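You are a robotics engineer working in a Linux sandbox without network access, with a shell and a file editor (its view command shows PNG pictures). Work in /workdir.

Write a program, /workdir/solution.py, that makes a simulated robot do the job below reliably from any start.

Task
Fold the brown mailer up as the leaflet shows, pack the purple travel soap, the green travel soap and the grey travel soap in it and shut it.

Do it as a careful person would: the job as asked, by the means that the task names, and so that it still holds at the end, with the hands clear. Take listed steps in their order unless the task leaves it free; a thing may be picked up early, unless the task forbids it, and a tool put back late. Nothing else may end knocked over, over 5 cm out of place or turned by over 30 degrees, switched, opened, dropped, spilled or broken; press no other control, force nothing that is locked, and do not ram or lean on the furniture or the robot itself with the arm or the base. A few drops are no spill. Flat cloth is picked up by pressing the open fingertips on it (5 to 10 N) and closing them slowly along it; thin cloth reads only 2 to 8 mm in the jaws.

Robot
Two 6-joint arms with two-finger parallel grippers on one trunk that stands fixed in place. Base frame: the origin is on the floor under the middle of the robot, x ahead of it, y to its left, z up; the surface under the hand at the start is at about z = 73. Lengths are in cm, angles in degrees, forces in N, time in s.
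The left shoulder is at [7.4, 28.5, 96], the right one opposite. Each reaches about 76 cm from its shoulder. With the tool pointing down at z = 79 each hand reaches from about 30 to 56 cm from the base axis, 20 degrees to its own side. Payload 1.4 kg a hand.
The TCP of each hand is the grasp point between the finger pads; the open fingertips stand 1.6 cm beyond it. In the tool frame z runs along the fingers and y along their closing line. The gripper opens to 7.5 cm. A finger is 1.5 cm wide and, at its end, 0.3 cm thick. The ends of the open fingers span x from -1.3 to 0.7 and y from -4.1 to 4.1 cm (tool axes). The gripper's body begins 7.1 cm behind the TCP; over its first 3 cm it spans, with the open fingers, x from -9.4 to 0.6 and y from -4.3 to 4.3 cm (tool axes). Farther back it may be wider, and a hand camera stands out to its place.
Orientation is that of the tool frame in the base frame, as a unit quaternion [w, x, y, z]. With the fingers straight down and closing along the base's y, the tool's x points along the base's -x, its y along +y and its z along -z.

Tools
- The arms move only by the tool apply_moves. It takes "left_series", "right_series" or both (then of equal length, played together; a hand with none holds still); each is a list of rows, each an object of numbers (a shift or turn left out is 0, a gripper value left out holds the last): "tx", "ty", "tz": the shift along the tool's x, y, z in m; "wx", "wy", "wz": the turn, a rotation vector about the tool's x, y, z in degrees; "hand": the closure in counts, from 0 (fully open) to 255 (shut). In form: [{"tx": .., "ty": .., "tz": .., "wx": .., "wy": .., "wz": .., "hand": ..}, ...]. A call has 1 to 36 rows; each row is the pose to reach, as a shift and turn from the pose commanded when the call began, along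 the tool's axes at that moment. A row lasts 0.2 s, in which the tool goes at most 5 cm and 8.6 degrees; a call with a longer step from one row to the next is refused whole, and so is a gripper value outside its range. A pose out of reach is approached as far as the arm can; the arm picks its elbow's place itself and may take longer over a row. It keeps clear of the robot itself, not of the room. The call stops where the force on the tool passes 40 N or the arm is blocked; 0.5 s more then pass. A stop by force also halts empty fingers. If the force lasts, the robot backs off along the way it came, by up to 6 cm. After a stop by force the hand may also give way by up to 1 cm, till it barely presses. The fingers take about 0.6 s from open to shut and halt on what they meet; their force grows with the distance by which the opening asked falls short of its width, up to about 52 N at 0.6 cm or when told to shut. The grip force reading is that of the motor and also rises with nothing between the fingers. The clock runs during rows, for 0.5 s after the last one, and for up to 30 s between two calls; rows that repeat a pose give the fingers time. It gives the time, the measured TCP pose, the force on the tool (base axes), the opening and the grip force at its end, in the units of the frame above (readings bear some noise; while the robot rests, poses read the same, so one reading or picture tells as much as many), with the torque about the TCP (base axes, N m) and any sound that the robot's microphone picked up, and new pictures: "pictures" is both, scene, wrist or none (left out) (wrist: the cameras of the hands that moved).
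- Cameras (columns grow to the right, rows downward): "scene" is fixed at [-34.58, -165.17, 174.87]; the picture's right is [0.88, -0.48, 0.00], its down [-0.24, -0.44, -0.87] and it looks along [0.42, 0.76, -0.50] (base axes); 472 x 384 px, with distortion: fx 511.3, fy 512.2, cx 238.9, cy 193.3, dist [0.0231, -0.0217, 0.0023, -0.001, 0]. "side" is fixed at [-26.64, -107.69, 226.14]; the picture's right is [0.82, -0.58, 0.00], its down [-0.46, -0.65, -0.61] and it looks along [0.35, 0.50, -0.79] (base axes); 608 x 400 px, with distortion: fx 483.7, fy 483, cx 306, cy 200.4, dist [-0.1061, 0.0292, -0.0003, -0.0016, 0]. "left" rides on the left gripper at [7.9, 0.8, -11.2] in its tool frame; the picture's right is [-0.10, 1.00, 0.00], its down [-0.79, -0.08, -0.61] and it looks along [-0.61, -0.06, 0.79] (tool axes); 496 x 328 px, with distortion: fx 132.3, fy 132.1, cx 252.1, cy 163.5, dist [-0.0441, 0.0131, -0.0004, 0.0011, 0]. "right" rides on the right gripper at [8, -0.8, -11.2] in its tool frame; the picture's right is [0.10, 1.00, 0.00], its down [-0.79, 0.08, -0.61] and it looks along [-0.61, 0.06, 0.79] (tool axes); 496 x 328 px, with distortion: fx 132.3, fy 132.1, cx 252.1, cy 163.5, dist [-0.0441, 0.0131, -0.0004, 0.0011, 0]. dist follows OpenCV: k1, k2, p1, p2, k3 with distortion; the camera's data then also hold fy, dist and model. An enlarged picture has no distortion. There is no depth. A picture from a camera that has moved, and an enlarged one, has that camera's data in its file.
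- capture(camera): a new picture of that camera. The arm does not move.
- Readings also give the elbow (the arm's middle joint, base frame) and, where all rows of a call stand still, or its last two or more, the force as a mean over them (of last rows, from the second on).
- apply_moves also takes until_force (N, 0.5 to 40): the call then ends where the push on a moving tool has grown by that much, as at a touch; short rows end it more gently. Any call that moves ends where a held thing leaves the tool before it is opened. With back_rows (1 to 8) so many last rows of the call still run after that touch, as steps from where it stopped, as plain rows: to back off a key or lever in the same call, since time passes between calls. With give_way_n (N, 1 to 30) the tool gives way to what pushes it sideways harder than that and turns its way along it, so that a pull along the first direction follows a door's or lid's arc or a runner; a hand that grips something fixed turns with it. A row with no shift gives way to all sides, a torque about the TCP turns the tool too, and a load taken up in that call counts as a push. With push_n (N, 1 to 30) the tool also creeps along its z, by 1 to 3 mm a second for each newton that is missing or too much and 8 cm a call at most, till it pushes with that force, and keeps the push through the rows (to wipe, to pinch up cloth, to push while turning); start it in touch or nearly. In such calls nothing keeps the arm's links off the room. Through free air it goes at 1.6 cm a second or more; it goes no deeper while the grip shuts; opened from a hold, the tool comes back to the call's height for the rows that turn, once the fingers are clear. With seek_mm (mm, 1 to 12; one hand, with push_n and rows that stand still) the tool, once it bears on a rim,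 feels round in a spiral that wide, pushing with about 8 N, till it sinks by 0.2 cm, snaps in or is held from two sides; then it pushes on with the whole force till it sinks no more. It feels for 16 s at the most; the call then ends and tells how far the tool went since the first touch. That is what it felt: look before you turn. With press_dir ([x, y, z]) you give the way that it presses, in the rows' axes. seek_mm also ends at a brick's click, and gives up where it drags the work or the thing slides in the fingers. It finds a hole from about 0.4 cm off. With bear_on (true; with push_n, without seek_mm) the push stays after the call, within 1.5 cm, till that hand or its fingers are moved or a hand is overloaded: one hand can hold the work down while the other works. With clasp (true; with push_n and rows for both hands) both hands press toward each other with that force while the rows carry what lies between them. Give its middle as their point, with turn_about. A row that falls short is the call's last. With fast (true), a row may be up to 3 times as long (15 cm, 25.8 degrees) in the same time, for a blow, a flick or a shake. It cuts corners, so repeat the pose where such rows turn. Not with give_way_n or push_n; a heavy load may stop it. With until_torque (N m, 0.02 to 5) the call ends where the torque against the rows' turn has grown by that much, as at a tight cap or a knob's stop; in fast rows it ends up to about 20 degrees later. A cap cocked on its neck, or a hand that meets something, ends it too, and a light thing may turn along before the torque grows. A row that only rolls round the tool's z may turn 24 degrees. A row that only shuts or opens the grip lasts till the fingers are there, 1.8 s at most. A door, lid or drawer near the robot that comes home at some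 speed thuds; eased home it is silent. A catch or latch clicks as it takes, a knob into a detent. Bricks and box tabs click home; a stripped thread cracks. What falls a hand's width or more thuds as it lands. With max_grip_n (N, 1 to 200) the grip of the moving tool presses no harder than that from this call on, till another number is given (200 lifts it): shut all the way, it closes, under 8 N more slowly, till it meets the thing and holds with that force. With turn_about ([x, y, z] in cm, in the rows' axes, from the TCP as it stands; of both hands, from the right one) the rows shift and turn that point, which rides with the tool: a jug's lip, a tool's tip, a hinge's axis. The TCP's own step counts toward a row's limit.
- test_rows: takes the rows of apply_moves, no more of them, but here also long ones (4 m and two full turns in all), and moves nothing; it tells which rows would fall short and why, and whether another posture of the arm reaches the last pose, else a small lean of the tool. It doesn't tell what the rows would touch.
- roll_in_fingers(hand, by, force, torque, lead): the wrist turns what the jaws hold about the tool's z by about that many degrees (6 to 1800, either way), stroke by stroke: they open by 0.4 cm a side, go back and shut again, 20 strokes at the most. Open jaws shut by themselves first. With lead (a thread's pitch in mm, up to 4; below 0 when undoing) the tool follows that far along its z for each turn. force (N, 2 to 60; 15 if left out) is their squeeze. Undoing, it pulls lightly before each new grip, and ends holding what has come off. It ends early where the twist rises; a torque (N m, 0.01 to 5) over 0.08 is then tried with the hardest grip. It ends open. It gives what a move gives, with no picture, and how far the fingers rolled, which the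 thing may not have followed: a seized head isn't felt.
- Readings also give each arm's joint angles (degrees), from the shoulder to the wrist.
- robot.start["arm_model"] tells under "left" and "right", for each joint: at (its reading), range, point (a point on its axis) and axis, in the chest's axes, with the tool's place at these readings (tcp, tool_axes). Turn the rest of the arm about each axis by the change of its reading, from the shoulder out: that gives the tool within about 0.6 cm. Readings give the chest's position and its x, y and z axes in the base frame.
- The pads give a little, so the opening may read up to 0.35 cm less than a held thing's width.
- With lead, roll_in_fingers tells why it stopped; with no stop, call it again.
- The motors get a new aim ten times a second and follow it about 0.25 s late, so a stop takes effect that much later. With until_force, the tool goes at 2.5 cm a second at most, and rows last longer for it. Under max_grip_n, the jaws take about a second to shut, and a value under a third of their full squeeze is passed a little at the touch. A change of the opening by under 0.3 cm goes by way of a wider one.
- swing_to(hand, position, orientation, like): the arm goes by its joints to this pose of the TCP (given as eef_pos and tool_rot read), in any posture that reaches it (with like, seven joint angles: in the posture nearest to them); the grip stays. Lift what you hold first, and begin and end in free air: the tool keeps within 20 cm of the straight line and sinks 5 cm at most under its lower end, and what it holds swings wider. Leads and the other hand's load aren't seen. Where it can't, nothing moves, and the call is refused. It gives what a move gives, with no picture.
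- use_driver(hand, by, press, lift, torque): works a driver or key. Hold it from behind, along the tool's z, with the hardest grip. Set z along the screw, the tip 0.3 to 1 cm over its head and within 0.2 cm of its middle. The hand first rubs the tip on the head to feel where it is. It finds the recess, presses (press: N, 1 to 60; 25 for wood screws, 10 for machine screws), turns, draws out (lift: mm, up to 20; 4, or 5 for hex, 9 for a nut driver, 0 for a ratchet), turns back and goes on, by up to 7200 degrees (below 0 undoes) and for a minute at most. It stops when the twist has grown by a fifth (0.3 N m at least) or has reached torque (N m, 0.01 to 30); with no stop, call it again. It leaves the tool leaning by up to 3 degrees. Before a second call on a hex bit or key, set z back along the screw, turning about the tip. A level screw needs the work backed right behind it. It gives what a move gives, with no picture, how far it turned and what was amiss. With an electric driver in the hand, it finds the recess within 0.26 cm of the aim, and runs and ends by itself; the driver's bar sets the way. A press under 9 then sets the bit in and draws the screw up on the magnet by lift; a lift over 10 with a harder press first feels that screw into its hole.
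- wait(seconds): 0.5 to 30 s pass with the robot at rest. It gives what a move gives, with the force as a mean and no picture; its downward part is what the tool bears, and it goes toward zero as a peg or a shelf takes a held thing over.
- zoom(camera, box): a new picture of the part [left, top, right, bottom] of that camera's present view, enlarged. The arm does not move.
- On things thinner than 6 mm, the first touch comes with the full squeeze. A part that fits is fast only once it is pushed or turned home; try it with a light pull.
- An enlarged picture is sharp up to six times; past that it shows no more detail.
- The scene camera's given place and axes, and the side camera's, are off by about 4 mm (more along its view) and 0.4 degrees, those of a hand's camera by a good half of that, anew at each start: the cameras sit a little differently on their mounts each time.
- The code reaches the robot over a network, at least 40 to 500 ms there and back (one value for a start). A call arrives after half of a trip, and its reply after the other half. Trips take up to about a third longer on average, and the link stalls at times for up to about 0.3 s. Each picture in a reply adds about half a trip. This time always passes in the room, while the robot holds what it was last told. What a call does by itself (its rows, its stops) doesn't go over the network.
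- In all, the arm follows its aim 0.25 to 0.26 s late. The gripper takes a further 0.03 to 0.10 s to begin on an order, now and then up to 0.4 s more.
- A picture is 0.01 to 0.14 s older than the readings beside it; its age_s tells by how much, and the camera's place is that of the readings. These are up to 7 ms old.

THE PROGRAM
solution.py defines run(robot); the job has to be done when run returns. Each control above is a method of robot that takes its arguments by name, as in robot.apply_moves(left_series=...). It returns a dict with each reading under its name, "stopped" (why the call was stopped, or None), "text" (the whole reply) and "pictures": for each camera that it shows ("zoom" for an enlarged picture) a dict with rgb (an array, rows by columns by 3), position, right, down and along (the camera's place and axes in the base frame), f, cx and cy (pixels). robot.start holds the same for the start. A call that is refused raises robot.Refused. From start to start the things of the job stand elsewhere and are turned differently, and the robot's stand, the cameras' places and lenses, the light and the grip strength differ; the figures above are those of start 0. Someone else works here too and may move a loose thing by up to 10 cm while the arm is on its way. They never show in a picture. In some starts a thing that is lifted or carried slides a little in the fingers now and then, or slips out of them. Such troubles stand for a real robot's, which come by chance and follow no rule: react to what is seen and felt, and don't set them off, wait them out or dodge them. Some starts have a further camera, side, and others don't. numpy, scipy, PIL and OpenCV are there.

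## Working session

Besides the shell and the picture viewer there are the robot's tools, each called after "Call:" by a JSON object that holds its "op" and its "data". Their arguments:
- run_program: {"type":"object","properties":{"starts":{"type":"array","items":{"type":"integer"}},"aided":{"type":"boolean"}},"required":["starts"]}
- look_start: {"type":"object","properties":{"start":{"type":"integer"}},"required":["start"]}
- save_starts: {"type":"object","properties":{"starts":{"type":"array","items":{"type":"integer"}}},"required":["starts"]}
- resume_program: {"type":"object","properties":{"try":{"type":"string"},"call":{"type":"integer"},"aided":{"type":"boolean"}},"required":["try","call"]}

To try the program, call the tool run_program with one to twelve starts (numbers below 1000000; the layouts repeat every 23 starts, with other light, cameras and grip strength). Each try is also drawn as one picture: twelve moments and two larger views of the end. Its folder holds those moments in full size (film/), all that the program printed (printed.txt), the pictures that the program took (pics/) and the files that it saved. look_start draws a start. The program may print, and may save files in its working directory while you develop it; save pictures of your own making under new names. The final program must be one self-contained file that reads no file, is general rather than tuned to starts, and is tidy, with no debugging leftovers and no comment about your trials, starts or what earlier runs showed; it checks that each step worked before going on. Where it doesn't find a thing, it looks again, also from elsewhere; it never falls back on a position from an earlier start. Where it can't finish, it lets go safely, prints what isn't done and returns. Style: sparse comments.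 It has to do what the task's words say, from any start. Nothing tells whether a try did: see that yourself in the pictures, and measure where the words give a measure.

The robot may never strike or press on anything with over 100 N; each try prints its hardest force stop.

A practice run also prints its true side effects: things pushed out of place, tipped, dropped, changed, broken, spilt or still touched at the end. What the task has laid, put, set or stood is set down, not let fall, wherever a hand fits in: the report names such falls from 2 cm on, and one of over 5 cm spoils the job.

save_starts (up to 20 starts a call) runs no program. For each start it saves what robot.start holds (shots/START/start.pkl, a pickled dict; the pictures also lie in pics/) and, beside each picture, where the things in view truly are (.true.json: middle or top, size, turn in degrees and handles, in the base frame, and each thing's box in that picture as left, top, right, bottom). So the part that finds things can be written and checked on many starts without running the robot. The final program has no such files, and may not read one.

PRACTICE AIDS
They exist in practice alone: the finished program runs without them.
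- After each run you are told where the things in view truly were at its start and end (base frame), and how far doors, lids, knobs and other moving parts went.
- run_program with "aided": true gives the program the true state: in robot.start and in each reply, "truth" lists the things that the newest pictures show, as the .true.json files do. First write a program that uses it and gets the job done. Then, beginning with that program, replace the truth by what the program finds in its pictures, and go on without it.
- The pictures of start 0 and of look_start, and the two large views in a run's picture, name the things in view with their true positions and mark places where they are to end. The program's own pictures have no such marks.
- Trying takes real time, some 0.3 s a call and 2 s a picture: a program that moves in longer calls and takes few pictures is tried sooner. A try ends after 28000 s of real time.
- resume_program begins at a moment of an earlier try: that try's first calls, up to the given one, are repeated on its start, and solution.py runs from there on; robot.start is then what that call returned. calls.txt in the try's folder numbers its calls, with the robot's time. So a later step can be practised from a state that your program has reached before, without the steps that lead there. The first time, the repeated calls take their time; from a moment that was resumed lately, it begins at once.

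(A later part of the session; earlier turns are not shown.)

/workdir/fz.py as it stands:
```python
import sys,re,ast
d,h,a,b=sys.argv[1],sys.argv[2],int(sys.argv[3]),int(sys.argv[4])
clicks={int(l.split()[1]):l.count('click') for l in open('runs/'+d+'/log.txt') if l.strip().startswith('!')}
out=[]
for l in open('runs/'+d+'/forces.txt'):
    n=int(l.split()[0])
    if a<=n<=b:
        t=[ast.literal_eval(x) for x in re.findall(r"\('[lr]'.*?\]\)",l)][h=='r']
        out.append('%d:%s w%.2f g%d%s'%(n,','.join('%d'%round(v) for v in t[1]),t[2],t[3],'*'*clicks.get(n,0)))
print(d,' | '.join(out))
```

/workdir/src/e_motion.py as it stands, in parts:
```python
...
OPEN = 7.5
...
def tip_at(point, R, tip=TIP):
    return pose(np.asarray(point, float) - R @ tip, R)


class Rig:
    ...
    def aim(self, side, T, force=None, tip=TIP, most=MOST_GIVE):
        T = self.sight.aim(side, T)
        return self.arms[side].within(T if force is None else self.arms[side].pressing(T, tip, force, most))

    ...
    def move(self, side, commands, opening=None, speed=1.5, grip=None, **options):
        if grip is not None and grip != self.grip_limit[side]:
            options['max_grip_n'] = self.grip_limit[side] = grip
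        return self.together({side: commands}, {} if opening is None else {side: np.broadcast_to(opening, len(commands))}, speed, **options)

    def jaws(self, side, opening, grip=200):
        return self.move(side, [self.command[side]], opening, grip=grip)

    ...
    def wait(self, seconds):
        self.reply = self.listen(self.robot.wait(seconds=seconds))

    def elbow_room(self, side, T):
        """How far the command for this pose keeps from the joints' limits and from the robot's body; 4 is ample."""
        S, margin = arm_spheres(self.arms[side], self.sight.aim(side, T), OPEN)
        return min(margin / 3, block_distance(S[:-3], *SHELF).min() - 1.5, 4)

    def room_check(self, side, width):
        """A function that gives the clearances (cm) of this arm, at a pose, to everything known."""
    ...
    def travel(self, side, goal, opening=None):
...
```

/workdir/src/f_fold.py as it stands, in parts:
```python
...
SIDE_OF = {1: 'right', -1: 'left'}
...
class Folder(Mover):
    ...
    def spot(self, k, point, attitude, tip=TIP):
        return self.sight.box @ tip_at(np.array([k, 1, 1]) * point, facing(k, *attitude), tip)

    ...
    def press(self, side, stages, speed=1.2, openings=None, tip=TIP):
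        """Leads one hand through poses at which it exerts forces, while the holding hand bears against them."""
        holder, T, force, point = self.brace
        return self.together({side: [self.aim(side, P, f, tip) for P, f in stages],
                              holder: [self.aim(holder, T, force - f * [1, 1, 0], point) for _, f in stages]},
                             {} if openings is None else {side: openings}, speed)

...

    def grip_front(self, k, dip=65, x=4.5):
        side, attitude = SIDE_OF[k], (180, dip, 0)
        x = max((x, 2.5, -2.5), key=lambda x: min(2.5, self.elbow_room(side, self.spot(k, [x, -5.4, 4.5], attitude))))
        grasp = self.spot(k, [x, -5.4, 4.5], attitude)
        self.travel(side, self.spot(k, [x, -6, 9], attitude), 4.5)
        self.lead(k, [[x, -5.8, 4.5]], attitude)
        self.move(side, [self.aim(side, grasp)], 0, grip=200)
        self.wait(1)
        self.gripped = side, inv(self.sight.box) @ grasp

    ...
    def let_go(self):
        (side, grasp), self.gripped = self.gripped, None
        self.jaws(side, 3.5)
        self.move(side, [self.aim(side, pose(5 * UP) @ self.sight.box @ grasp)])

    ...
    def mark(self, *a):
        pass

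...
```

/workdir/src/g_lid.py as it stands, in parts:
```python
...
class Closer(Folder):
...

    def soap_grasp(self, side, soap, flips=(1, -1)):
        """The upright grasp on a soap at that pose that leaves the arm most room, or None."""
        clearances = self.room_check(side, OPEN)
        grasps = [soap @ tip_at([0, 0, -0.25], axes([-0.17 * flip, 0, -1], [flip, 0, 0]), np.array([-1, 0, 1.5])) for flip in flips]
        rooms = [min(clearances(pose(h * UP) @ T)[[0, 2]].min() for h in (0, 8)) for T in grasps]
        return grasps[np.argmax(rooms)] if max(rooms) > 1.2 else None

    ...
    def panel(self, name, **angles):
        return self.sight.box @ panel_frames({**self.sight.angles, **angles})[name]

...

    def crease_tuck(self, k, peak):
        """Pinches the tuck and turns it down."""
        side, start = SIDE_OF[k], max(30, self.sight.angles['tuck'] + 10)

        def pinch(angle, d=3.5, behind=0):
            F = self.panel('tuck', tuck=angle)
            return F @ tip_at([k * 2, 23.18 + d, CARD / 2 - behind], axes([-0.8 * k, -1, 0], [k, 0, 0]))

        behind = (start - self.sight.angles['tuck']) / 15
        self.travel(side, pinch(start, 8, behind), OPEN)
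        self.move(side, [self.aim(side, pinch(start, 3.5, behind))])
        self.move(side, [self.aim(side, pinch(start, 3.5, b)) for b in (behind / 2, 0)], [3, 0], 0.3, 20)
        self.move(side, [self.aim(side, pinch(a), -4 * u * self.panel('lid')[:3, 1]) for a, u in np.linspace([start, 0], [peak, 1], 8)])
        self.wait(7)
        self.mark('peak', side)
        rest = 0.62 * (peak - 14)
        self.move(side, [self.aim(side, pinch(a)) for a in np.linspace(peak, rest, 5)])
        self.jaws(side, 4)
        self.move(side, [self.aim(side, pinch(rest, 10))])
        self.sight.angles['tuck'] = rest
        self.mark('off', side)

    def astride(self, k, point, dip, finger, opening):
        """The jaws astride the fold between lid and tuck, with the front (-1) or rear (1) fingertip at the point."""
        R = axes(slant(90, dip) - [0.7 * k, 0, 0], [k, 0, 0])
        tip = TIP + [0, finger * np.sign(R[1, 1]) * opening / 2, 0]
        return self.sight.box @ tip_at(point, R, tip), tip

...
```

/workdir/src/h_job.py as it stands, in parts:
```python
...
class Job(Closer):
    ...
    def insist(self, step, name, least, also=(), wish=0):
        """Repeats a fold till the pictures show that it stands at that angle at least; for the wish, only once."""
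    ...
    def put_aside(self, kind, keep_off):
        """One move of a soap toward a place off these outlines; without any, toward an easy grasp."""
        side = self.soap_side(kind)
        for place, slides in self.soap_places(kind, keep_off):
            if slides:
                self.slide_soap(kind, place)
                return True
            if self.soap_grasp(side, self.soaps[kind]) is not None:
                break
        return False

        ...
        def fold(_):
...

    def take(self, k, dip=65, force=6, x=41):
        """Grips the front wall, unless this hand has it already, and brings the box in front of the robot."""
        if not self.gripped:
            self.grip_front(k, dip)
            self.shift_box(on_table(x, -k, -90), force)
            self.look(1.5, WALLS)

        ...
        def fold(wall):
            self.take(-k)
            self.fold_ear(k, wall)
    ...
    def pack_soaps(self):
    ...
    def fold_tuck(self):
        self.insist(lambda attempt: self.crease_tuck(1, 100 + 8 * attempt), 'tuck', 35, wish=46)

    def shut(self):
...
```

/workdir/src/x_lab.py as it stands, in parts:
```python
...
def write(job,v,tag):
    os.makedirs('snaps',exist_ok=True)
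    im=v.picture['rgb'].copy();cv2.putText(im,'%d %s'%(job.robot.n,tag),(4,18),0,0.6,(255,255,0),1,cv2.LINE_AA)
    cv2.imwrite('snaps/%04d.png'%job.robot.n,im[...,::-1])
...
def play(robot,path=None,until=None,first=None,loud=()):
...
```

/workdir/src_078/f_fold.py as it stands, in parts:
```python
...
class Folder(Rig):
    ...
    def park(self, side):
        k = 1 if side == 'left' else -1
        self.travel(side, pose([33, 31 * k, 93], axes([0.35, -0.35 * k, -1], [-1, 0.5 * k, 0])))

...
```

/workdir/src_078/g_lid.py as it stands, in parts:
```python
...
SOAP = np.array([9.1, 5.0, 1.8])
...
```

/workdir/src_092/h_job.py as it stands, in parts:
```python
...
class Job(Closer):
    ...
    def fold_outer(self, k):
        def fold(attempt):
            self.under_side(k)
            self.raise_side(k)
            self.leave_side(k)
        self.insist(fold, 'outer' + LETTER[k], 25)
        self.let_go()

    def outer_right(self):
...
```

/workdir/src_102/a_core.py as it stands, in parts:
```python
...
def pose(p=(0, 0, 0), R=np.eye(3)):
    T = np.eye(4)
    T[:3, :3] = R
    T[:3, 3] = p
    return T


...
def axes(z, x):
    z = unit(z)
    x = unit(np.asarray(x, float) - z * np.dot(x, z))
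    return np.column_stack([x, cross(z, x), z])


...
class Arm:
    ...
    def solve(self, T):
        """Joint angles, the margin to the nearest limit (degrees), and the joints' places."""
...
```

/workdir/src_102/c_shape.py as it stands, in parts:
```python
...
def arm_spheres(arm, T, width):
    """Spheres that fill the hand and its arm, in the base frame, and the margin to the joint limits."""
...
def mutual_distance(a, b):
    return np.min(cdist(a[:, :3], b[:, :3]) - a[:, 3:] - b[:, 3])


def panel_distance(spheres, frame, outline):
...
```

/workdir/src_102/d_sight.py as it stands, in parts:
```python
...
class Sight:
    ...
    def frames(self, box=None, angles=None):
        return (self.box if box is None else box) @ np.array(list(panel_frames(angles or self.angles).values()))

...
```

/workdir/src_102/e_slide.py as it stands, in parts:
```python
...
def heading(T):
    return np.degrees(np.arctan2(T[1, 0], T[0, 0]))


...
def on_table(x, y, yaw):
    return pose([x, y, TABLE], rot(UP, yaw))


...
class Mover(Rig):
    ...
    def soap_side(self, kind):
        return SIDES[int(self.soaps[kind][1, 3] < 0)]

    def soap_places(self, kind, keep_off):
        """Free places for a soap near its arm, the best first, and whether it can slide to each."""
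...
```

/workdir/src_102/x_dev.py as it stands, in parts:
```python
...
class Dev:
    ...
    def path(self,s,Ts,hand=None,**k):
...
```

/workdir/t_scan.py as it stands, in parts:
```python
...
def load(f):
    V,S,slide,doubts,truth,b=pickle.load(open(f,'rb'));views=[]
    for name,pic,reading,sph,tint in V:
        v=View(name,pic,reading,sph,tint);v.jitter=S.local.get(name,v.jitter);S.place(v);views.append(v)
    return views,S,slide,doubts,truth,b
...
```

```bash
cd /workdir; grep "soap" runs/103_start57/log.txt | sed -n '1,14p' | cut -c1-140; python3 fz.py 103_start57 l 371 395; cat > t_tk.py <<'E'
import sys;sys.path.insert(0,'src')
from x_lab import *
np.set_printoptions(precision=1,suppress=True,linewidth=200)
n,j=pickle.load(open('runs/103_start59/fold_tuck.pkl','rb'))
k=1;A=j.arms['right'];L=j.arms['left']
j.sight.angles.update(back=90,wingL=86,wingR=90,lid=-18);j.sight.box=on_table(41,1,-90)
for px in (2,3,4,5):
    def pinch(angle,d=3.5,sl=0.8):
        return j.panel('tuck',tuck=angle)@tip_at([k*px,23.18+d,CARD/2],axes([-sl*k,-1,0],[k,0,0]))
    print(px,'start room %.1f'%j.elbow_room('right',pinch(30,8)),'peak %.1f'%j.elbow_room('right',pinch(96)),
      'card %.1f'%min(panel_distance(arm_spheres(A,pinch(a),0.3)[0],F,p[3]).min() for a in (30,60,96,104) for nm,F,p in zip(PANELS,j.sight.frames(),PANELS.values()) if nm not in('tuck',)),end=' | ')
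    for x,z,dip in ((6,4.5,65),(6,4.5,58),(6,5,52),(5,4.5,50),(5,5,45)):
        G=j.spot(-1,[x,-5.4,z],(180,dip,0));S=arm_spheres(L,G,0.3)[0]
        d=min(mutual_distance(S,arm_spheres(A,pinch(a,dd),w)[0]) for a,dd,w in ((30,8,7.5),(60,10,4),(60,3.5,4),(80,3.5,.3),(96,3.5,.3),(104,3.5,.3)))
        card=min(panel_distance(arm_spheres(L,G,3.5)[0],F,p[3]).min() for nm,F,p in zip(PANELS,j.sight.frames(),PANELS.values()) if nm not in('front',))
        print('arm %.1f card %.1f'%(d,card),end=' | ')
    print()
n,j=pickle.load(open('runs/103_start57/pack_soaps.pkl','rb'))
for kind,F in j.soaps.items():
    side=j.soap_side(kind);c=j.room_check(side,OPEN);print(kind,F[:3,3],heading(F))
    for flip in (1,-1):
        T=F @ tip_at([0, 0, -0.25], axes([-0.17 * flip, 0, -1], [flip, 0, 0]), np.array([-1, 0, 1.5]))
        print(flip,c(T),c(pose(8*UP)@T),j.arms[side].solve(T)[0])
print(SOAP,j.table,j.stands)
E
python3 t_tk.py
```

```text
  soap 14 purple off 0.3 [25.9 36.5] 48 true ([27.0, 36.7, 73.9], -132.0)
  soap 19 purple off 0.5 [26.  46.5] 46 true ([27.3, 46.8, 73.9], -133.0)
  soap 22 grey off 0.4 [ 38.9 -33.8] 53 true ([40.0, -33.5, 73.9], -127.0)
  soap 27 grey off 0.4 [ 39.3 -47.1] 54 true ([40.4, -46.9, 73.9], -127.0)
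  soap 29 green off 0.6 [48.9 22.1] 48 true ([49.3, 22.5, 73.9], -133.0)
  soap 34 green off 0.3 [56.2 33.3] 47 true ([56.5, 33.4, 73.9], -133.0)
== next pack_soaps 371 t 644.9
  soap 374 purple off 0.3 [26.3 46.5] 48 true ([27.3, 46.8, 73.9], -133.0)
  soap 378 purple off 0.5 [26.3 46.6] 48 true ([27.3, 46.8, 73.9], -133.0)
  soap 380 purple off 0.2 [26.4 46.4] 48 true ([27.3, 46.8, 73.9], -133.0)
  soap 384 purple off 0.6 [26.3 46.6] 48 true ([27.3, 46.8, 73.9], -133.0)
  soap 386 purple off 0.0 [26.3 46.6] 48 true ([27.3, 46.8, 73.9], -133.0)
  soap 390 purple off 0.6 [26.3 46.5] 48 true ([27.3, 46.8, 73.9], -133.0)
  soap 392 purple off 0.0 [26.3 46.5] 48 true ([27.3, 46.8, 73.9], -133.0)
103_start57 372:0,-1,-1 w0.00 g37 | 373:-2,-1,0 w0.00 g37 | 375:-1,0,6 w0.00 g37 | 376:-1,-4,11 w0.00 g36 | 377:0,0,-2 w0.00 g36 | 379:-1,0,1 w0.00 g37 | 381:-2,-1,9 w0.00 g36 | 382:1,-3,12 w0.00 g36 | 383:0,0,-1 w0.00 g36 | 385:0,0,0 w0.00 g36 | 387:1,0,8 w0.00 g36 | 388:1,-3,11 w0.00 g36 | 389:0,0,-1 w0.00 g37 | 391:0,1,1 w0.00 g37 | 393:0,-1,9 w0.00 g36 | 394:0,-4,14 w0.00 g36 | 395:-1,0,0 w0.00 g36
2 start room 4.0 peak 4.0 card 2.8 | arm 0.2 card 1.3 | arm 1.3 card 0.8 | arm 1.8 card 0.6 | arm 1.5 card 0.9 | arm 1.9 card 0.8 | 
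3 start room 4.0 peak 4.0 card 2.0 | arm 1.2 card 1.3 | arm 2.1 card 0.8 | arm 2.6 card 0.6 | arm 2.3 card 0.9 | arm 2.8 card 0.8 | 
4 start room 4.0 peak 3.7 card 1.3 | arm 2.0 card 1.3 | arm 2.9 card 0.8 | arm 3.6 card 0.6 | arm 3.1 card 0.9 | arm 3.8 card 0.8 | 
5 start room 4.0 peak 3.4 card 0.5 | arm 2.9 card 1.3 | arm 3.8 card 0.8 | arm 4.5 card 0.6 | arm 4.0 card 0.9 | arm 4.7 card 0.8 | 
purple [26.  46.5 73.9] 46.438065655425355
1 [-27.6   0.    5.2  56.3   9.    1.2] [-27.6   8.    5.9  54.6   9.    6.7] [ 39.4  23.6 135.7  30.3  91.2 173.1]
-1 [17.4  0.   0.5 56.   9.   1.2] [20.4  8.   4.9 54.1  9.   6.7] [ 39.6  21.  140.3   9.2  88.9  -6.8]
green [56.2 33.3 73.9] 46.94310606059361
1 [-9.5  0.  22.  54.2  9.   1.2] [-9.5  8.  22.9 54.1  9.   6.7] [  3.5  68.5  49.7  68.9  96.6 137. ]
-1 [ 6.7  0.  22.9 52.8  8.7  1.2] [ 4.3  8.  24.1 51.1  9.   6.7] [  4.   64.1  58.4  50.4  83.4 -42.6]
grey [ 39.3 -47.1  73.9] 53.5821079384228
1 [ 9.6  0.  17.6 37.6  9.   1.2] [ 9.6  8.  17.8 37.7  9.   6.7] [-27.7  39.6 106.1  35.8  99.5  98.9]
-1 [18.9  0.  18.4 37.4  9.   1.2] [18.9  8.  18.6 37.6  9.   6.7] [-26.7  39.1 107.   32.3  80.5 -80.2]
[9.1 5.  1.8] [[ 92.  60.]
 [ 91.  65.]
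 [ 85.  68.]
 [ 80.  69.]
 [ 65.  70.]
 [ 20.  70.]
 [ 18.  68.]
 [ 17.  66.]
 [ 17.  64.]
 [ 18. -39.]
 [ 19. -47.]
 [ 20. -52.]
 [ 32. -69.]
 [ 35. -70.]
 [ 60. -70.]
 [ 88. -69.]
 [ 92. -51.]] [array([[ 89.,   6.],
       [ 88.,   8.],
       [ 87.,   9.],
       [ 77.,  10.],
       [ 73.,  10.],
       [ 72.,   9.],
       [ 70.,   5.],
       [ 68.,  -2.],
       [ 65., -19.],
       [ 64., -25.],
       [ 64., -27.],
       [ 65., -29.],
       [ 67., -31.],
       [ 77., -33.],
       [ 87., -33.],
       [ 88., -32.],
       [ 89., -30.]])]
```

```bash
cd /workdir; cp -r src src_103; cat > /tmp/e1.py <<'E'
import sys;sys.path.insert(0,'/workdir')
from ed import *
E
cat ed.py; python3 - <<'E'
import re
def sub(path,a,b):
    s=open(path).read();assert s.count(a)==1,(path,a,s.count(a));open(path,'w').write(s.replace(a,b))
g='src/g_lid.py'
s=open(g).read()
a=s.index("    def crease_tuck");b=s.index("    def astride")
s=s[:a]+'''    def crease_tuck(self, k, peak):
        """Pinches the tuck and turns it down. The wrist cannot point upward, so the lid leans back for it."""
        side, angles = SIDE_OF[k], self.sight.angles
        start, rest = max(30, angles['tuck'] + 10), 0.62 * (peak - 14)
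        lid, leant = angles['lid'], min(angles['lid'], 168 - angles['back'] - peak)

        def pinch(tuck, lid, d=3.5, behind=0):
            F = self.panel('tuck', tuck=tuck, lid=lid)
            return F @ tip_at([k * 4, 23.18 + d, CARD / 2 - behind], axes([-0.8 * k, -1, 0], [k, 0, 0]))

        def turn_tuck(first, last):
            self.press(side, [(pinch(a, b), -force * self.panel('lid', lid=b)[:3, 2]) for a, b, force in np.linspace(first, last, 7)], 1.5)

        behind = (start - angles['tuck']) / 15
        self.travel(side, pinch(start, lid, 8, behind), OPEN)
        self.move(side, [self.aim(side, pinch(start, lid, 3.5, behind))])
        self.move(side, [self.aim(side, pinch(start, lid, 3.5, b)) for b in (behind / 2, 0)], [3, 0], 0.3, 20)
        turn_tuck([start, lid, 0], [peak, leant, 1.5])
        self.wait(7)
        self.mark('peak', side)
        angles.update(tuck=rest, lid=min(lid, leant + 14))
        turn_tuck([peak, leant, 1.5], [rest, angles['lid'], 0])
        self.jaws(side, 4)
        self.move(side, [self.aim(side, pinch(rest, angles['lid'], 10))])
        self.mark('off', side)

'''+s[b:]
open(g,'w').write(s)
sub(g,'''    def soap_grasp(self, side, soap, flips=(1, -1)):''','''    def soap_grasp(self, side, soap, least=1.2):''')
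sub(g,"for flip in flips]","for flip in (1, -1)]")
sub(g,"if max(rooms) > 1.2 else None","if max(rooms) > least else None")
h='src/h_job.py'
sub(h,'''        self.insist(lambda attempt: self.crease_tuck(1, 100 + 8 * attempt), 'tuck', 35, wish=46)
''','''        def fold(attempt):
            self.take(-1, 45, 6, 41, 5.2, 5)
            self.crease_tuck(1, 98 + 6 * attempt)
            self.let_go()
            self.park('left')
        self.insist(fold, 'tuck', 35, wish=46)
''')
sub(h,"def take(self, k, dip=65, force=6, x=41):","def take(self, k, dip=65, force=6, x=41, *spot):")
sub(h,"self.grip_front(k, dip)\n","self.grip_front(k, dip, *spot)\n")
sub(h,'''        for place, slides in self.soap_places(kind, keep_off):
            if slides:
''','''        for place, slides in self.soap_places(kind, keep_off):
            if not keep_off and self.soap_grasp(side, pose(place, self.soaps[kind][:3, :3]), 4) is None:
                continue
            if slides:
''')
f='src/f_fold.py'
sub(f,"def grip_front(self, k, dip=65, x=4.5):","def grip_front(self, k, dip=65, x=4.5, z=4.5):")
s=open(f).read();s=s.replace("[x, -5.4, 4.5]","[x, -5.4, z]").replace("[[x, -5.8, 4.5]]","[[x, -5.8, z]]");open(f,'w').write(s)
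E
grep -n "flips" src/*.py; cat dry2.py | head -60
```

```text
import os;os.chdir('/workdir')
def sub(p,*pairs):
    s=open(p).read()
    for a,b in pairs:
        assert s.count(a)==1,(p,a,s.count(a))
        s=s.replace(a,b)
    open(p,'w').write(s)
def between(p,a,b):
    s=open(p).read();i=s.index(a);return s[i:s.index(b,i)]
"""Kinematic dry run of the whole job on all layouts, from the start pictures."""
import sys,os,pickle,time
os.environ['DRY']='1'
from dry import *
import x_lab
from x_lab import *
from data import *
import tempfile;os.chdir(tempfile.mkdtemp())
Arm.pressing=ghost
LOUD.update(mark=False,note=False,stop=True);Job.check_soaps=lambda j:j.look_over_table(SURVEY[0]);x_lab.snap=lambda *a,**k:None
D=pickle.load(open('/tmp/sets.pkl','rb'))
def survey(j):
    S,V,th=D.get(('v',N),D['s',N]);j.sight.box=S.box
    for side in SIDES: pass
    for st in SURVEY[:2]:
        for side in sorted(SIDES,key=lambda s:-OUTWARD[s]*j.where(s)[1,3]): j.raise_hand(side,*st)
    j.table,j.stands=chart_table(V,footprints(S.frames()))
    j.soaps={k:find_soap(V,k,j.table)[0] for k in SOAPS}
Job.survey=survey
def wrapm(name,f):
    g=getattr(Job,name)
    def h(j,*a): say('   *',name,f(j,*a));return g(j,*a)
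    setattr(Job,name,h)
wrapm('slide_soap',lambda j,k,p:(k,j.soaps[k][:2,3].round().tolist(),p[:2].round().tolist()))
wrapm('drag_blank',lambda j,e:(e[:2,3].round().tolist(),round(heading(e)),round(j.flat_room(e),1)))
_g=Counted.__getattr__
def ga(s,k):
    f=_g(s,k)
    def h(**kw):
        r=f(**kw)
        if r['text']: say('@'+'/'.join([x.name+':%d'%x.lineno*(i==0) for i,x in enumerate([x for x in traceback.extract_stack()[::-1] if x.filename.endswith(('f_fold.py','g_lid.py','e_slide.py'))][:int(os.environ.get('DEPTH',3))])]))
        return r
    return h
Counted.__getattr__=ga
wrapm('start_front',lambda j:say('AT',j.sight.box[:2,3].round()) or '')
def pry(j,*a): say('PRY',a);Folder.pry(j,*a);return True
def seat(j,k): j.clicks=2;return Folder.seat_side(j,k)
Job.pry=pry;Job.seat_side=seat
_w=Job.width;Job.width=lambda j,s:4.85 if j.grip_limit[s]==20 and j.opening[s]==0 and j.sight.angles['outerR']>80 and len(j.packed)<3 else _w(j,s)
def squash(L):
    out={};last=[]
    for l in L:
        if l.startswith('!'): last=re.findall(r'(NEAR|BODY .|MARGIN .) (-?[\d.]+)',l)
        elif l.startswith('@'):
            for k,v in last: key=l+' '+k;out[key]=min(out.get(key,99),float(v))
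        else: out[l]=''
    return '; '.join('%s %s'%kv for kv in out.items() if kv[1]=='' or kv[1]<float(os.environ.get('LIM',2.6)) and 'crease_tuck' not in kv[0])
for N in map(int,sys.argv[2:]):
    open('log.txt','w');t=time.time();m=Mock(N)
    try: play(m,until=sys.argv[1])
    finally:
        L=[l.strip().replace('apply_moves ','').replace("'",'') for l in open('log.txt') if 'next' not in l and ('*' not in l or os.environ.get('V'))];print(N,'t',round(m.t),'cpu',round(time.time()-t),squash(L))
```

```bash
cd /workdir; sed -i "s/ and 'crease_tuck' not in kv\[0\]//" dry2.py; nproc; ls /tmp/sets.pkl; seq 0 22 | LIM=2.0 xargs -P 8 -I{} sh -c 'python3 dry2.py end {} 2>&1 | tail -2 | cut -c1-420' | sort -n
```

```text
2
/tmp/sets.pkl
Still running in the background as job /tmp/bash_jobs.1000/2b1e42dadf9f (pid 16105).
```

```bash
ps aux | grep dry2 | grep -v grep | awk '{print $3,$10,$12,$13,$14,$15}'; cat /tmp/bash_jobs.1000/2b1e42dadf9f/stdout
```

```text
0.0 0:00 -P 8 -I{} sh
0.0 0:00 -c python3 dry2.py end
10.2 1:04 dry2.py end 18 
0.0 0:00 -c python3 dry2.py end
8.2 0:43 dry2.py end 20 
0.0 0:00 -c python3 dry2.py end
9.0 0:30 dry2.py end 21 
2
/tmp/sets.pkl
```

```bash
top -bn1 | head -15; sleep 100; cat /tmp/bash_jobs.1000/2b1e42dadf9f/stdout
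```

```text
top - 06:44:45 up 14:04,  0 users,  load average: 7.39, 8.73, 6.34
Tasks: 97 total, 4 running, 93 sleep, 0 d-sleep, 0 stopped, 0 zombie
%Cpu(s): 97.7 us,  2.3 sy,  0.0 ni,  0.0 id,  0.0 wa,  0.0 hi,  0.0 si,  0.0 st 
MiB Mem :   3984.7 total,    976.0 free,   3018.8 used,    215.8 buff/cache     
MiB Swap:      0.0 total,      0.0 free,      0.0 used.    966.0 avail Mem 

  PID USER      PR  NI    VIRT    RES    SHR S  %CPU  %MEM     TIME+ COMMAND
16262 agent     20   0 1445816 929996  17292 R  80.2  22.8   0:34.32 python3.13
16240 agent     20   0 1450328 934752  17396 R  66.0  22.9   1:08.02 python3.13
16251 agent     20   0 1445612 931080  18504 R  56.6  22.8   0:47.52 python3.13
  444 root      20   0    5568   1124    984 S   4.7   0.0   0:03.04 memfd:sea+
    1 root      10 -10   67680  14812   9956 S   0.0   0.4   3:03.71 process_a+
    2 root      20   0       0      0      0 S   0.0   0.0   0:00.01 kthreadd
    3 root      20   0       0      0      0 S   0.0   0.0   0:00.00 pool_work+
    4 root       0 -20       0      0      0 I   0.0   0.0   0:00.00 kworker/R+
2
/tmp/sets.pkl
18 t 644 cpu 202 AT [44.  6.] ; PRY (5, 0.6, 10) ; @press:114/bend/bend_front NEAR 0.8; DONE 329 644.5 
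20 t 638 cpu 201 AT [43.  6.] ; PRY (2.7, 0.6, 10) ; @press:114/bend/bend_front NEAR 0.7; DONE 324 638.2 
21 t 677 cpu 63 AT [43.  6.] ; PRY (2.7, 0.6, 10) ; @press:114/bend/bend_front NEAR 0.7; DONE 338 677.0 
```

```bash
cd /workdir; cat /tmp/bash_jobs.1000/2b1e42dadf9f/stderr | tail -3; V=1 LIM=2.0 python3 dry2.py end 11 2>&1 | tail -2 | cut -c1-900; cat solution.py; cat > t_tk.py <<'E'
import sys;sys.path.insert(0,'src')
from x_lab import *
import time
n,j=pickle.load(open('runs/103_start57/pack_soaps.pkl','rb'))
j.slide_soap=lambda k,p:print('slide',k,j.soaps[k][:2,3],p)
t=time.time();print(j.put_aside('purple',[]),time.time()-t)
E
python3 t_tk.py
```

```text
11 t 663 cpu 22 * slide_soap (purple, [27.0, 36.0], [28.0, 47.0]) ; * slide_soap (grey, [40.0, -34.0], [40.0, -48.0]) ; * slide_soap (green, [50.0, 23.0], [59.0, 35.0]) ; * drag_blank ([36.0, 6.0], -157, np.float64(3.3)) ; * drag_blank ([43.0, 6.0], -168, np.float64(2.6)) ; AT [43.  6.] ; * start_front ; PRY (2.7, 0.6, 10) ; @press:114/bend/bend_front NEAR 0.7; * slide_soap (green, [59.0, 35.0], [47.0, 35.0]) ; DONE 333 662.7 
import sys
sys.path.insert(0,'/workdir/src')
from x_lab import *
def run(robot):
    LOUD.update(keep=True)
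    play(robot,loud=['shut','lock_sides'])
slide purple [26.00475454 46.5125545 ] [30.5 47.  73.9]
True 0.21610379219055176
```

```bash
cd /workdir; cat > solution.py <<'E'
import sys
sys.path.insert(0,'/workdir/src')
from x_lab import *
def run(robot):
    play(robot,loud=['fold_tuck'])
E
```

```text
(no output)
```

Call:
{"op": "run_program", "data": {"starts": [48,57,59,55,63,64,65,66,67,68], "aided": true}}

```text
start 48: the program ran to its end; ended at 1006 s after 518 calls; force stops 0; side effects: none; picture: runs/104_start48/film.png
truly, at the start (base frame, cm): brown mailer middle [44.7, -3.4, 73.1], turned -68.0 degrees; travel soap middle [43.9, 37.7, 73.9], turned 100.0 degrees; brown mailer inside top [45.0, -3.3, 73.3], turned -68.0 degrees; travel soap middle [62.9, 32.3, 73.9], turned -14.0 degrees; travel soap middle [44.5, -38.7, 73.9], turned -51.0 degrees; brown mailer left inner wall middle [36.6, 17.0, 73.1], turned to 0.0 degrees (shut 90.0, open 0.0); brown mailer left wall top middle [38.0, 13.3, 73.1], turned to 0.0 degrees (shut 90.0, open 0.0); brown mailer front wall middle [36.3, -6.7, 73.1], turned to -0.0 degrees (shut 90.0, open 0.0); brown mailer left outer wall middle [39.5, 9.6, 73.1], turned to -0.0 degrees (shut 90.0, open 0.0); brown mailer left front ear middle [31.8, 4.8, 73.1], turned to -0.0 degrees (shut 90.0, open 0.0); brown mailer right front ear middle [41.0, -18.2, 73.1], turned to -0.0 degrees (shut 90.0, open 0.0); brown mailer left back ear middle [48.4, 11.4, 73.1], turned to 0.0 degrees (shut 90.0, open 0.0); brown mailer right outer wall middle [49.8, -16.4, 73.1], turned to -0.0 degrees (shut 90.0, open 0.0); brown mailer left lid wing middle [56.9, 14.3, 73.1], turned to 0.0 degrees (shut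 90.0, open 0.0); brown mailer right wall top middle [51.3, -20.1, 73.1], turned to 0.0 degrees (shut 90.0, open 0.0); brown mailer back wall middle [53.1, 0.0, 73.1], turned to -0.0 degrees (shut 90.0, open 0.0)
truly, at the end (base frame, cm): brown mailer middle [39.7, 0.4, 73.1], turned -92.0 degrees; travel soap middle [39.8, 0.7, 74.2], turned -90.0 degrees; brown mailer inside top [40.1, 0.4, 73.3], turned -92.0 degrees; travel soap middle [39.6, -0.1, 76.0], turned -93.0 degrees; travel soap middle [39.7, 0.9, 77.8], turned 87.0 degrees; brown mailer left wall top middle [40.0, 10.5, 80.5], turned to 89.7 degrees (shut 90.0, open 0.0); brown mailer right wall top middle [39.4, -9.6, 80.5], turned to 89.1 degrees (shut 90.0, open 0.0); brown mailer left front ear middle [37.0, 10.5, 76.7], turned to 89.5 degrees (shut 90.0, open 0.0); brown mailer left outer wall middle [40.0, 10.8, 76.8], turned to 89.6 degrees (shut 90.0, open 0.0); brown mailer right front ear middle [36.4, -9.5, 76.7], turned to 89.5 degrees (shut 90.0, open 0.0); brown mailer right outer wall middle [39.4, -9.9, 76.8], turned to 89.6 degrees (shut 90.0, open 0.0); brown mailer left lid wing middle [40.2, 9.7, 77.5], turned to 89.2 degrees (shut 90.0, open 0.0); brown mailer left inner wall middle [40.0, 10.1, 76.9], turned to 89.8 degrees (shut 90.0, open 0.0); brown mailer right inner wall middle [39.4, -9.2, 76.9], turned to 90.3 degrees (shut 90.0, open 0.0); brown mailer right lid wing middle [39.7, -8.7, 77.5], turned to 91.8 degrees (shut 90.0, open 0.0); brown mailer left back ear middle [42.9, 10.4, 76.6], turned to 89.5 degrees (shut 90.0, open 0.0)
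truly, parts that move: brown mailer left inner wall turns from 90 (shut) to 0 (open) degrees: 0 at the start, -0.1 to 111.1 on the way, 89.8 at the end; brown mailer left wall top turns from 90 (shut) to 0 (open) degrees: 0 at the start, 0 to 91.1 on the way, 89.7 at the end; brown mailer front wall turns from 90 (shut) to 0 (open) degrees: -0 at the start, -0 to 142.8 on the way, 89.2 at the end; brown mailer left outer wall turns from 90 (shut) to 0 (open) degrees: -0 at the start, -0 to 90.3 on the way, 89.6 at the end; brown mailer left front ear turns from 90 (shut) to 0 (open) degrees: -0 at the start, -17.1 to 163.6 on the way, 89.5 at the end; brown mailer right front ear turns from 90 (shut) to 0 (open) degrees: -0 at the start, -17.1 to 155.2 on the way, 89.5 at the end; brown mailer left back ear turns from 90 (shut) to 0 (open) degrees: 0 at the start, -10.7 to 145.9 on the way, 89.5 at the end; brown mailer right outer wall turns from 90 (shut) to 0 (open) degrees: -0 at the start, -0 to 90.3 on the way, 89.6 at the end

start 57: the program ran to its end; ended at 953 s after 504 calls; force stops 0; side effects: none; picture: runs/104_start57/film.png
truly, at the start (base frame, cm): brown mailer middle [36.6, -4.9, 73.1], turned -99.0 degrees; travel soap middle [27.0, 36.7, 73.9], turned -132.0 degrees; brown mailer inside top [37.0, -5.0, 73.3], turned -99.0 degrees; travel soap middle [49.3, 22.5, 73.9], turned -133.0 degrees; travel soap middle [40.0, -33.5, 73.9], turned -127.0 degrees; brown mailer front wall middle [27.7, -3.6, 73.1], turned to -0.0 degrees (shut 90.0, open 0.0); brown mailer right front ear middle [25.9, -15.8, 73.1], turned to -0.0 degrees (shut 90.0, open 0.0); brown mailer right outer wall middle [34.5, -18.8, 73.1],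 turned to -0.0 degrees (shut 90.0, open 0.0); brown mailer right wall top middle [33.9, -22.7, 73.1], turned to 0.0 degrees (shut 90.0, open 0.0); brown mailer back wall middle [45.6, -6.3, 73.1], turned to -0.0 degrees (shut 90.0, open 0.0); brown mailer right back ear middle [43.5, -18.5, 73.1], turned to 0.0 degrees (shut 90.0, open 0.0); brown mailer right inner wall middle [33.3, -26.6, 73.1], turned to 0.0 degrees (shut 90.0, open 0.0); brown mailer left front ear middle [29.7, 8.7, 73.1], turned to -0.0 degrees (shut 90.0, open 0.0); brown mailer left outer wall middle [38.8, 8.9, 73.1], turned to -0.0 degrees (shut 90.0, open 0.0); brown mailer left wall top middle [39.4, 12.8, 73.1], turned to 0.0 degrees (shut 90.0, open 0.0); brown mailer left inner wall middle [40.0, 16.7, 73.1], turned to 0.0 degrees (shut 90.0, open 0.0)
truly, at the end (base frame, cm): brown mailer middle [40.1, 0.8, 73.1], turned -92.0 degrees; travel soap middle [40.2, 0.7, 74.2], turned 88.0 degrees; brown mailer inside top [40.5, 0.8, 73.3], turned -92.0 degrees; travel soap middle [40.3, 0.6, 76.0], turned 89.0 degrees; travel soap middle [40.3, 1.3, 77.8], turned -91.0 degrees; brown mailer left wall top middle [40.4, 10.9, 80.5], turned to 88.8 degrees (shut 90.0, open 0.0); brown mailer right wall top middle [39.8, -9.2, 80.4], turned to 90.4 degrees (shut 90.0, open 0.0); brown mailer left front ear middle [37.4, 11.0, 76.7], turned to 89.5 degrees (shut 90.0, open 0.0); brown mailer left outer wall middle [40.5, 11.2, 76.8], turned to 89.6 degrees (shut 90.0, open 0.0); brown mailer right front ear middle [36.7, -9.1, 76.7], turned to 89.5 degrees (shut 90.0, open 0.0); brown mailer right outer wall middle [39.7, -9.5, 76.8], turned to 89.6 degrees (shut 90.0, open 0.0); brown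 mailer left inner wall middle [40.4, 10.5, 76.9], turned to 90.7 degrees (shut 90.0, open 0.0); brown mailer left lid wing middle [40.6, 10.0, 77.5], turned to 90.2 degrees (shut 90.0, open 0.0); brown mailer right inner wall middle [39.8, -8.8, 76.9], turned to 89.0 degrees (shut 90.0, open 0.0); brown mailer right lid wing middle [40.0, -8.3, 77.5], turned to 90.7 degrees (shut 90.0, open 0.0); brown mailer left back ear middle [43.4, 10.7, 76.6], turned to 89.5 degrees (shut 90.0, open 0.0)
truly, parts that move: brown mailer front wall turns from 90 (shut) to 0 (open) degrees: -0 at the start, -0 to 143.1 on the way, 89.2 at the end; brown mailer right front ear turns from 90 (shut) to 0 (open) degrees: -0 at the start, -17.8 to 153.3 on the way, 89.5 at the end; brown mailer right outer wall turns from 90 (shut) to 0 (open) degrees: -0 at the start, -0 to 90.3 on the way, 89.6 at the end; brown mailer right wall top turns from 90 (shut) to 0 (open) degrees: 0 at the start, -0.1 to 98.1 on the way, 90.4 at the end; brown mailer back wall turns from 90 (shut) to 0 (open) degrees: -0 at the start, -0.6 to 140 on the way, 91 at the end; brown mailer right back ear turns from 90 (shut) to 0 (open) degrees: 0 at the start, -10 to 153.5 on the way, 89.5 at the end; brown mailer right inner wall turns from 90 (shut) to 0 (open) degrees: 0 at the start, -0.1 to 102.6 on the way, 89 at the end; brown mailer left front ear turns from 90 (shut) to 0 (open) degrees: -0 at the start, -17.8 to 163 on the way, 89.5 at the end

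start 59: the program ran to its end; ended at 923 s after 498 calls; force stops 0; side effects: none; picture: runs/104_start59/film.png
truly, at the start (base frame, cm): brown mailer middle [43.6, -9.1, 73.1], turned -125.0 degrees; travel soap middle [34.0, 43.9, 73.9], turned 54.0 degrees; brown mailer inside top [44.0, -9.3, 73.3], turned -125.0 degrees; travel soap middle [55.8, 27.7, 73.9], turned 133.0 degrees; travel soap middle [32.0, -37.5, 73.9], turned -107.0 degrees; brown mailer left front ear middle [43.5, 6.2, 73.2], turned to 0.0 degrees (shut 90.0, open 0.0); brown mailer front wall middle [36.3, -3.9, 73.1], turned to -0.0 degrees (shut 90.0, open 0.0); brown mailer right inner wall middle [31.0, -27.0, 73.1], turned to 0.0 degrees (shut 90.0, open 0.0); brown mailer right wall top middle [33.3, -23.8, 73.1], turned to 0.0 degrees (shut 90.0, open 0.0); brown mailer left outer wall middle [51.7, 2.3, 73.2], turned to 0.0 degrees (shut 90.0, open 0.0); brown mailer right lid wing middle [51.4, -29.1, 73.1], turned to 0.0 degrees (shut 90.0, open 0.0); brown mailer right back ear middle [43.8, -24.4, 73.1], turned to 0.0 degrees (shut 90.0, open 0.0); brown mailer left wall top middle [54.0, 5.6, 73.2], turned to 0.0 degrees (shut 90.0, open 0.0); brown mailer left inner wall middle [56.2, 8.8, 73.2], turned to 0.0 degrees (shut 90.0, open 0.0); brown mailer right outer wall middle [35.6, -20.6, 73.1], turned to 0.0 degrees (shut 90.0, open 0.0); brown mailer right front ear middle [29.2, -14.1, 73.2], turned to 0.0 degrees (shut 90.0, open 0.0)
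truly, at the end (base frame, cm): brown mailer middle [41.0, 0.9, 73.1], turned -91.0 degrees; travel soap middle [41.1, 0.7, 74.2], turned -91.0 degrees; brown mailer inside top [41.4, 0.9, 73.3], turned -91.0 degrees; travel soap middle [41.2, 0.5, 76.0], turned 91.0 degrees; travel soap middle [41.4, 0.8, 77.8], turned 90.0 degrees; brown mailer left wall top middle [41.2, 10.9, 80.5], turned to 88.9 degrees (shut 90.0, open 0.0); brown mailer right wall top middle [40.9, -9.1, 80.4], turned to 90.7 degrees (shut 90.0, open 0.0); brown mailer left front ear middle [38.1, 11.0, 76.7], turned to 89.5 degrees (shut 90.0, open 0.0); brown mailer left outer wall middle [41.2, 11.3, 76.8], turned to 89.6 degrees (shut 90.0, open 0.0); brown mailer left inner wall middle [41.1, 10.6, 76.9], turned to 90.5 degrees (shut 90.0, open 0.0); brown mailer left lid wing middle [41.4, 10.1, 77.5], turned to 89.2 degrees (shut 90.0, open 0.0); brown mailer right front ear middle [37.8, -9.1, 76.7], turned to 89.5 degrees (shut 90.0, open 0.0); brown mailer right outer wall middle [40.9, -9.4, 76.8], turned to 89.6 degrees (shut 90.0, open 0.0); brown mailer right inner wall middle [40.9, -8.7, 76.9], turned to 88.7 degrees (shut 90.0, open 0.0); brown mailer left back ear middle [44.1, 10.9, 76.6], turned to 89.5 degrees (shut 90.0, open 0.0); brown mailer right lid wing middle [41.1, -8.3, 77.5], turned to 90.4 degrees (shut 90.0, open 0.0)
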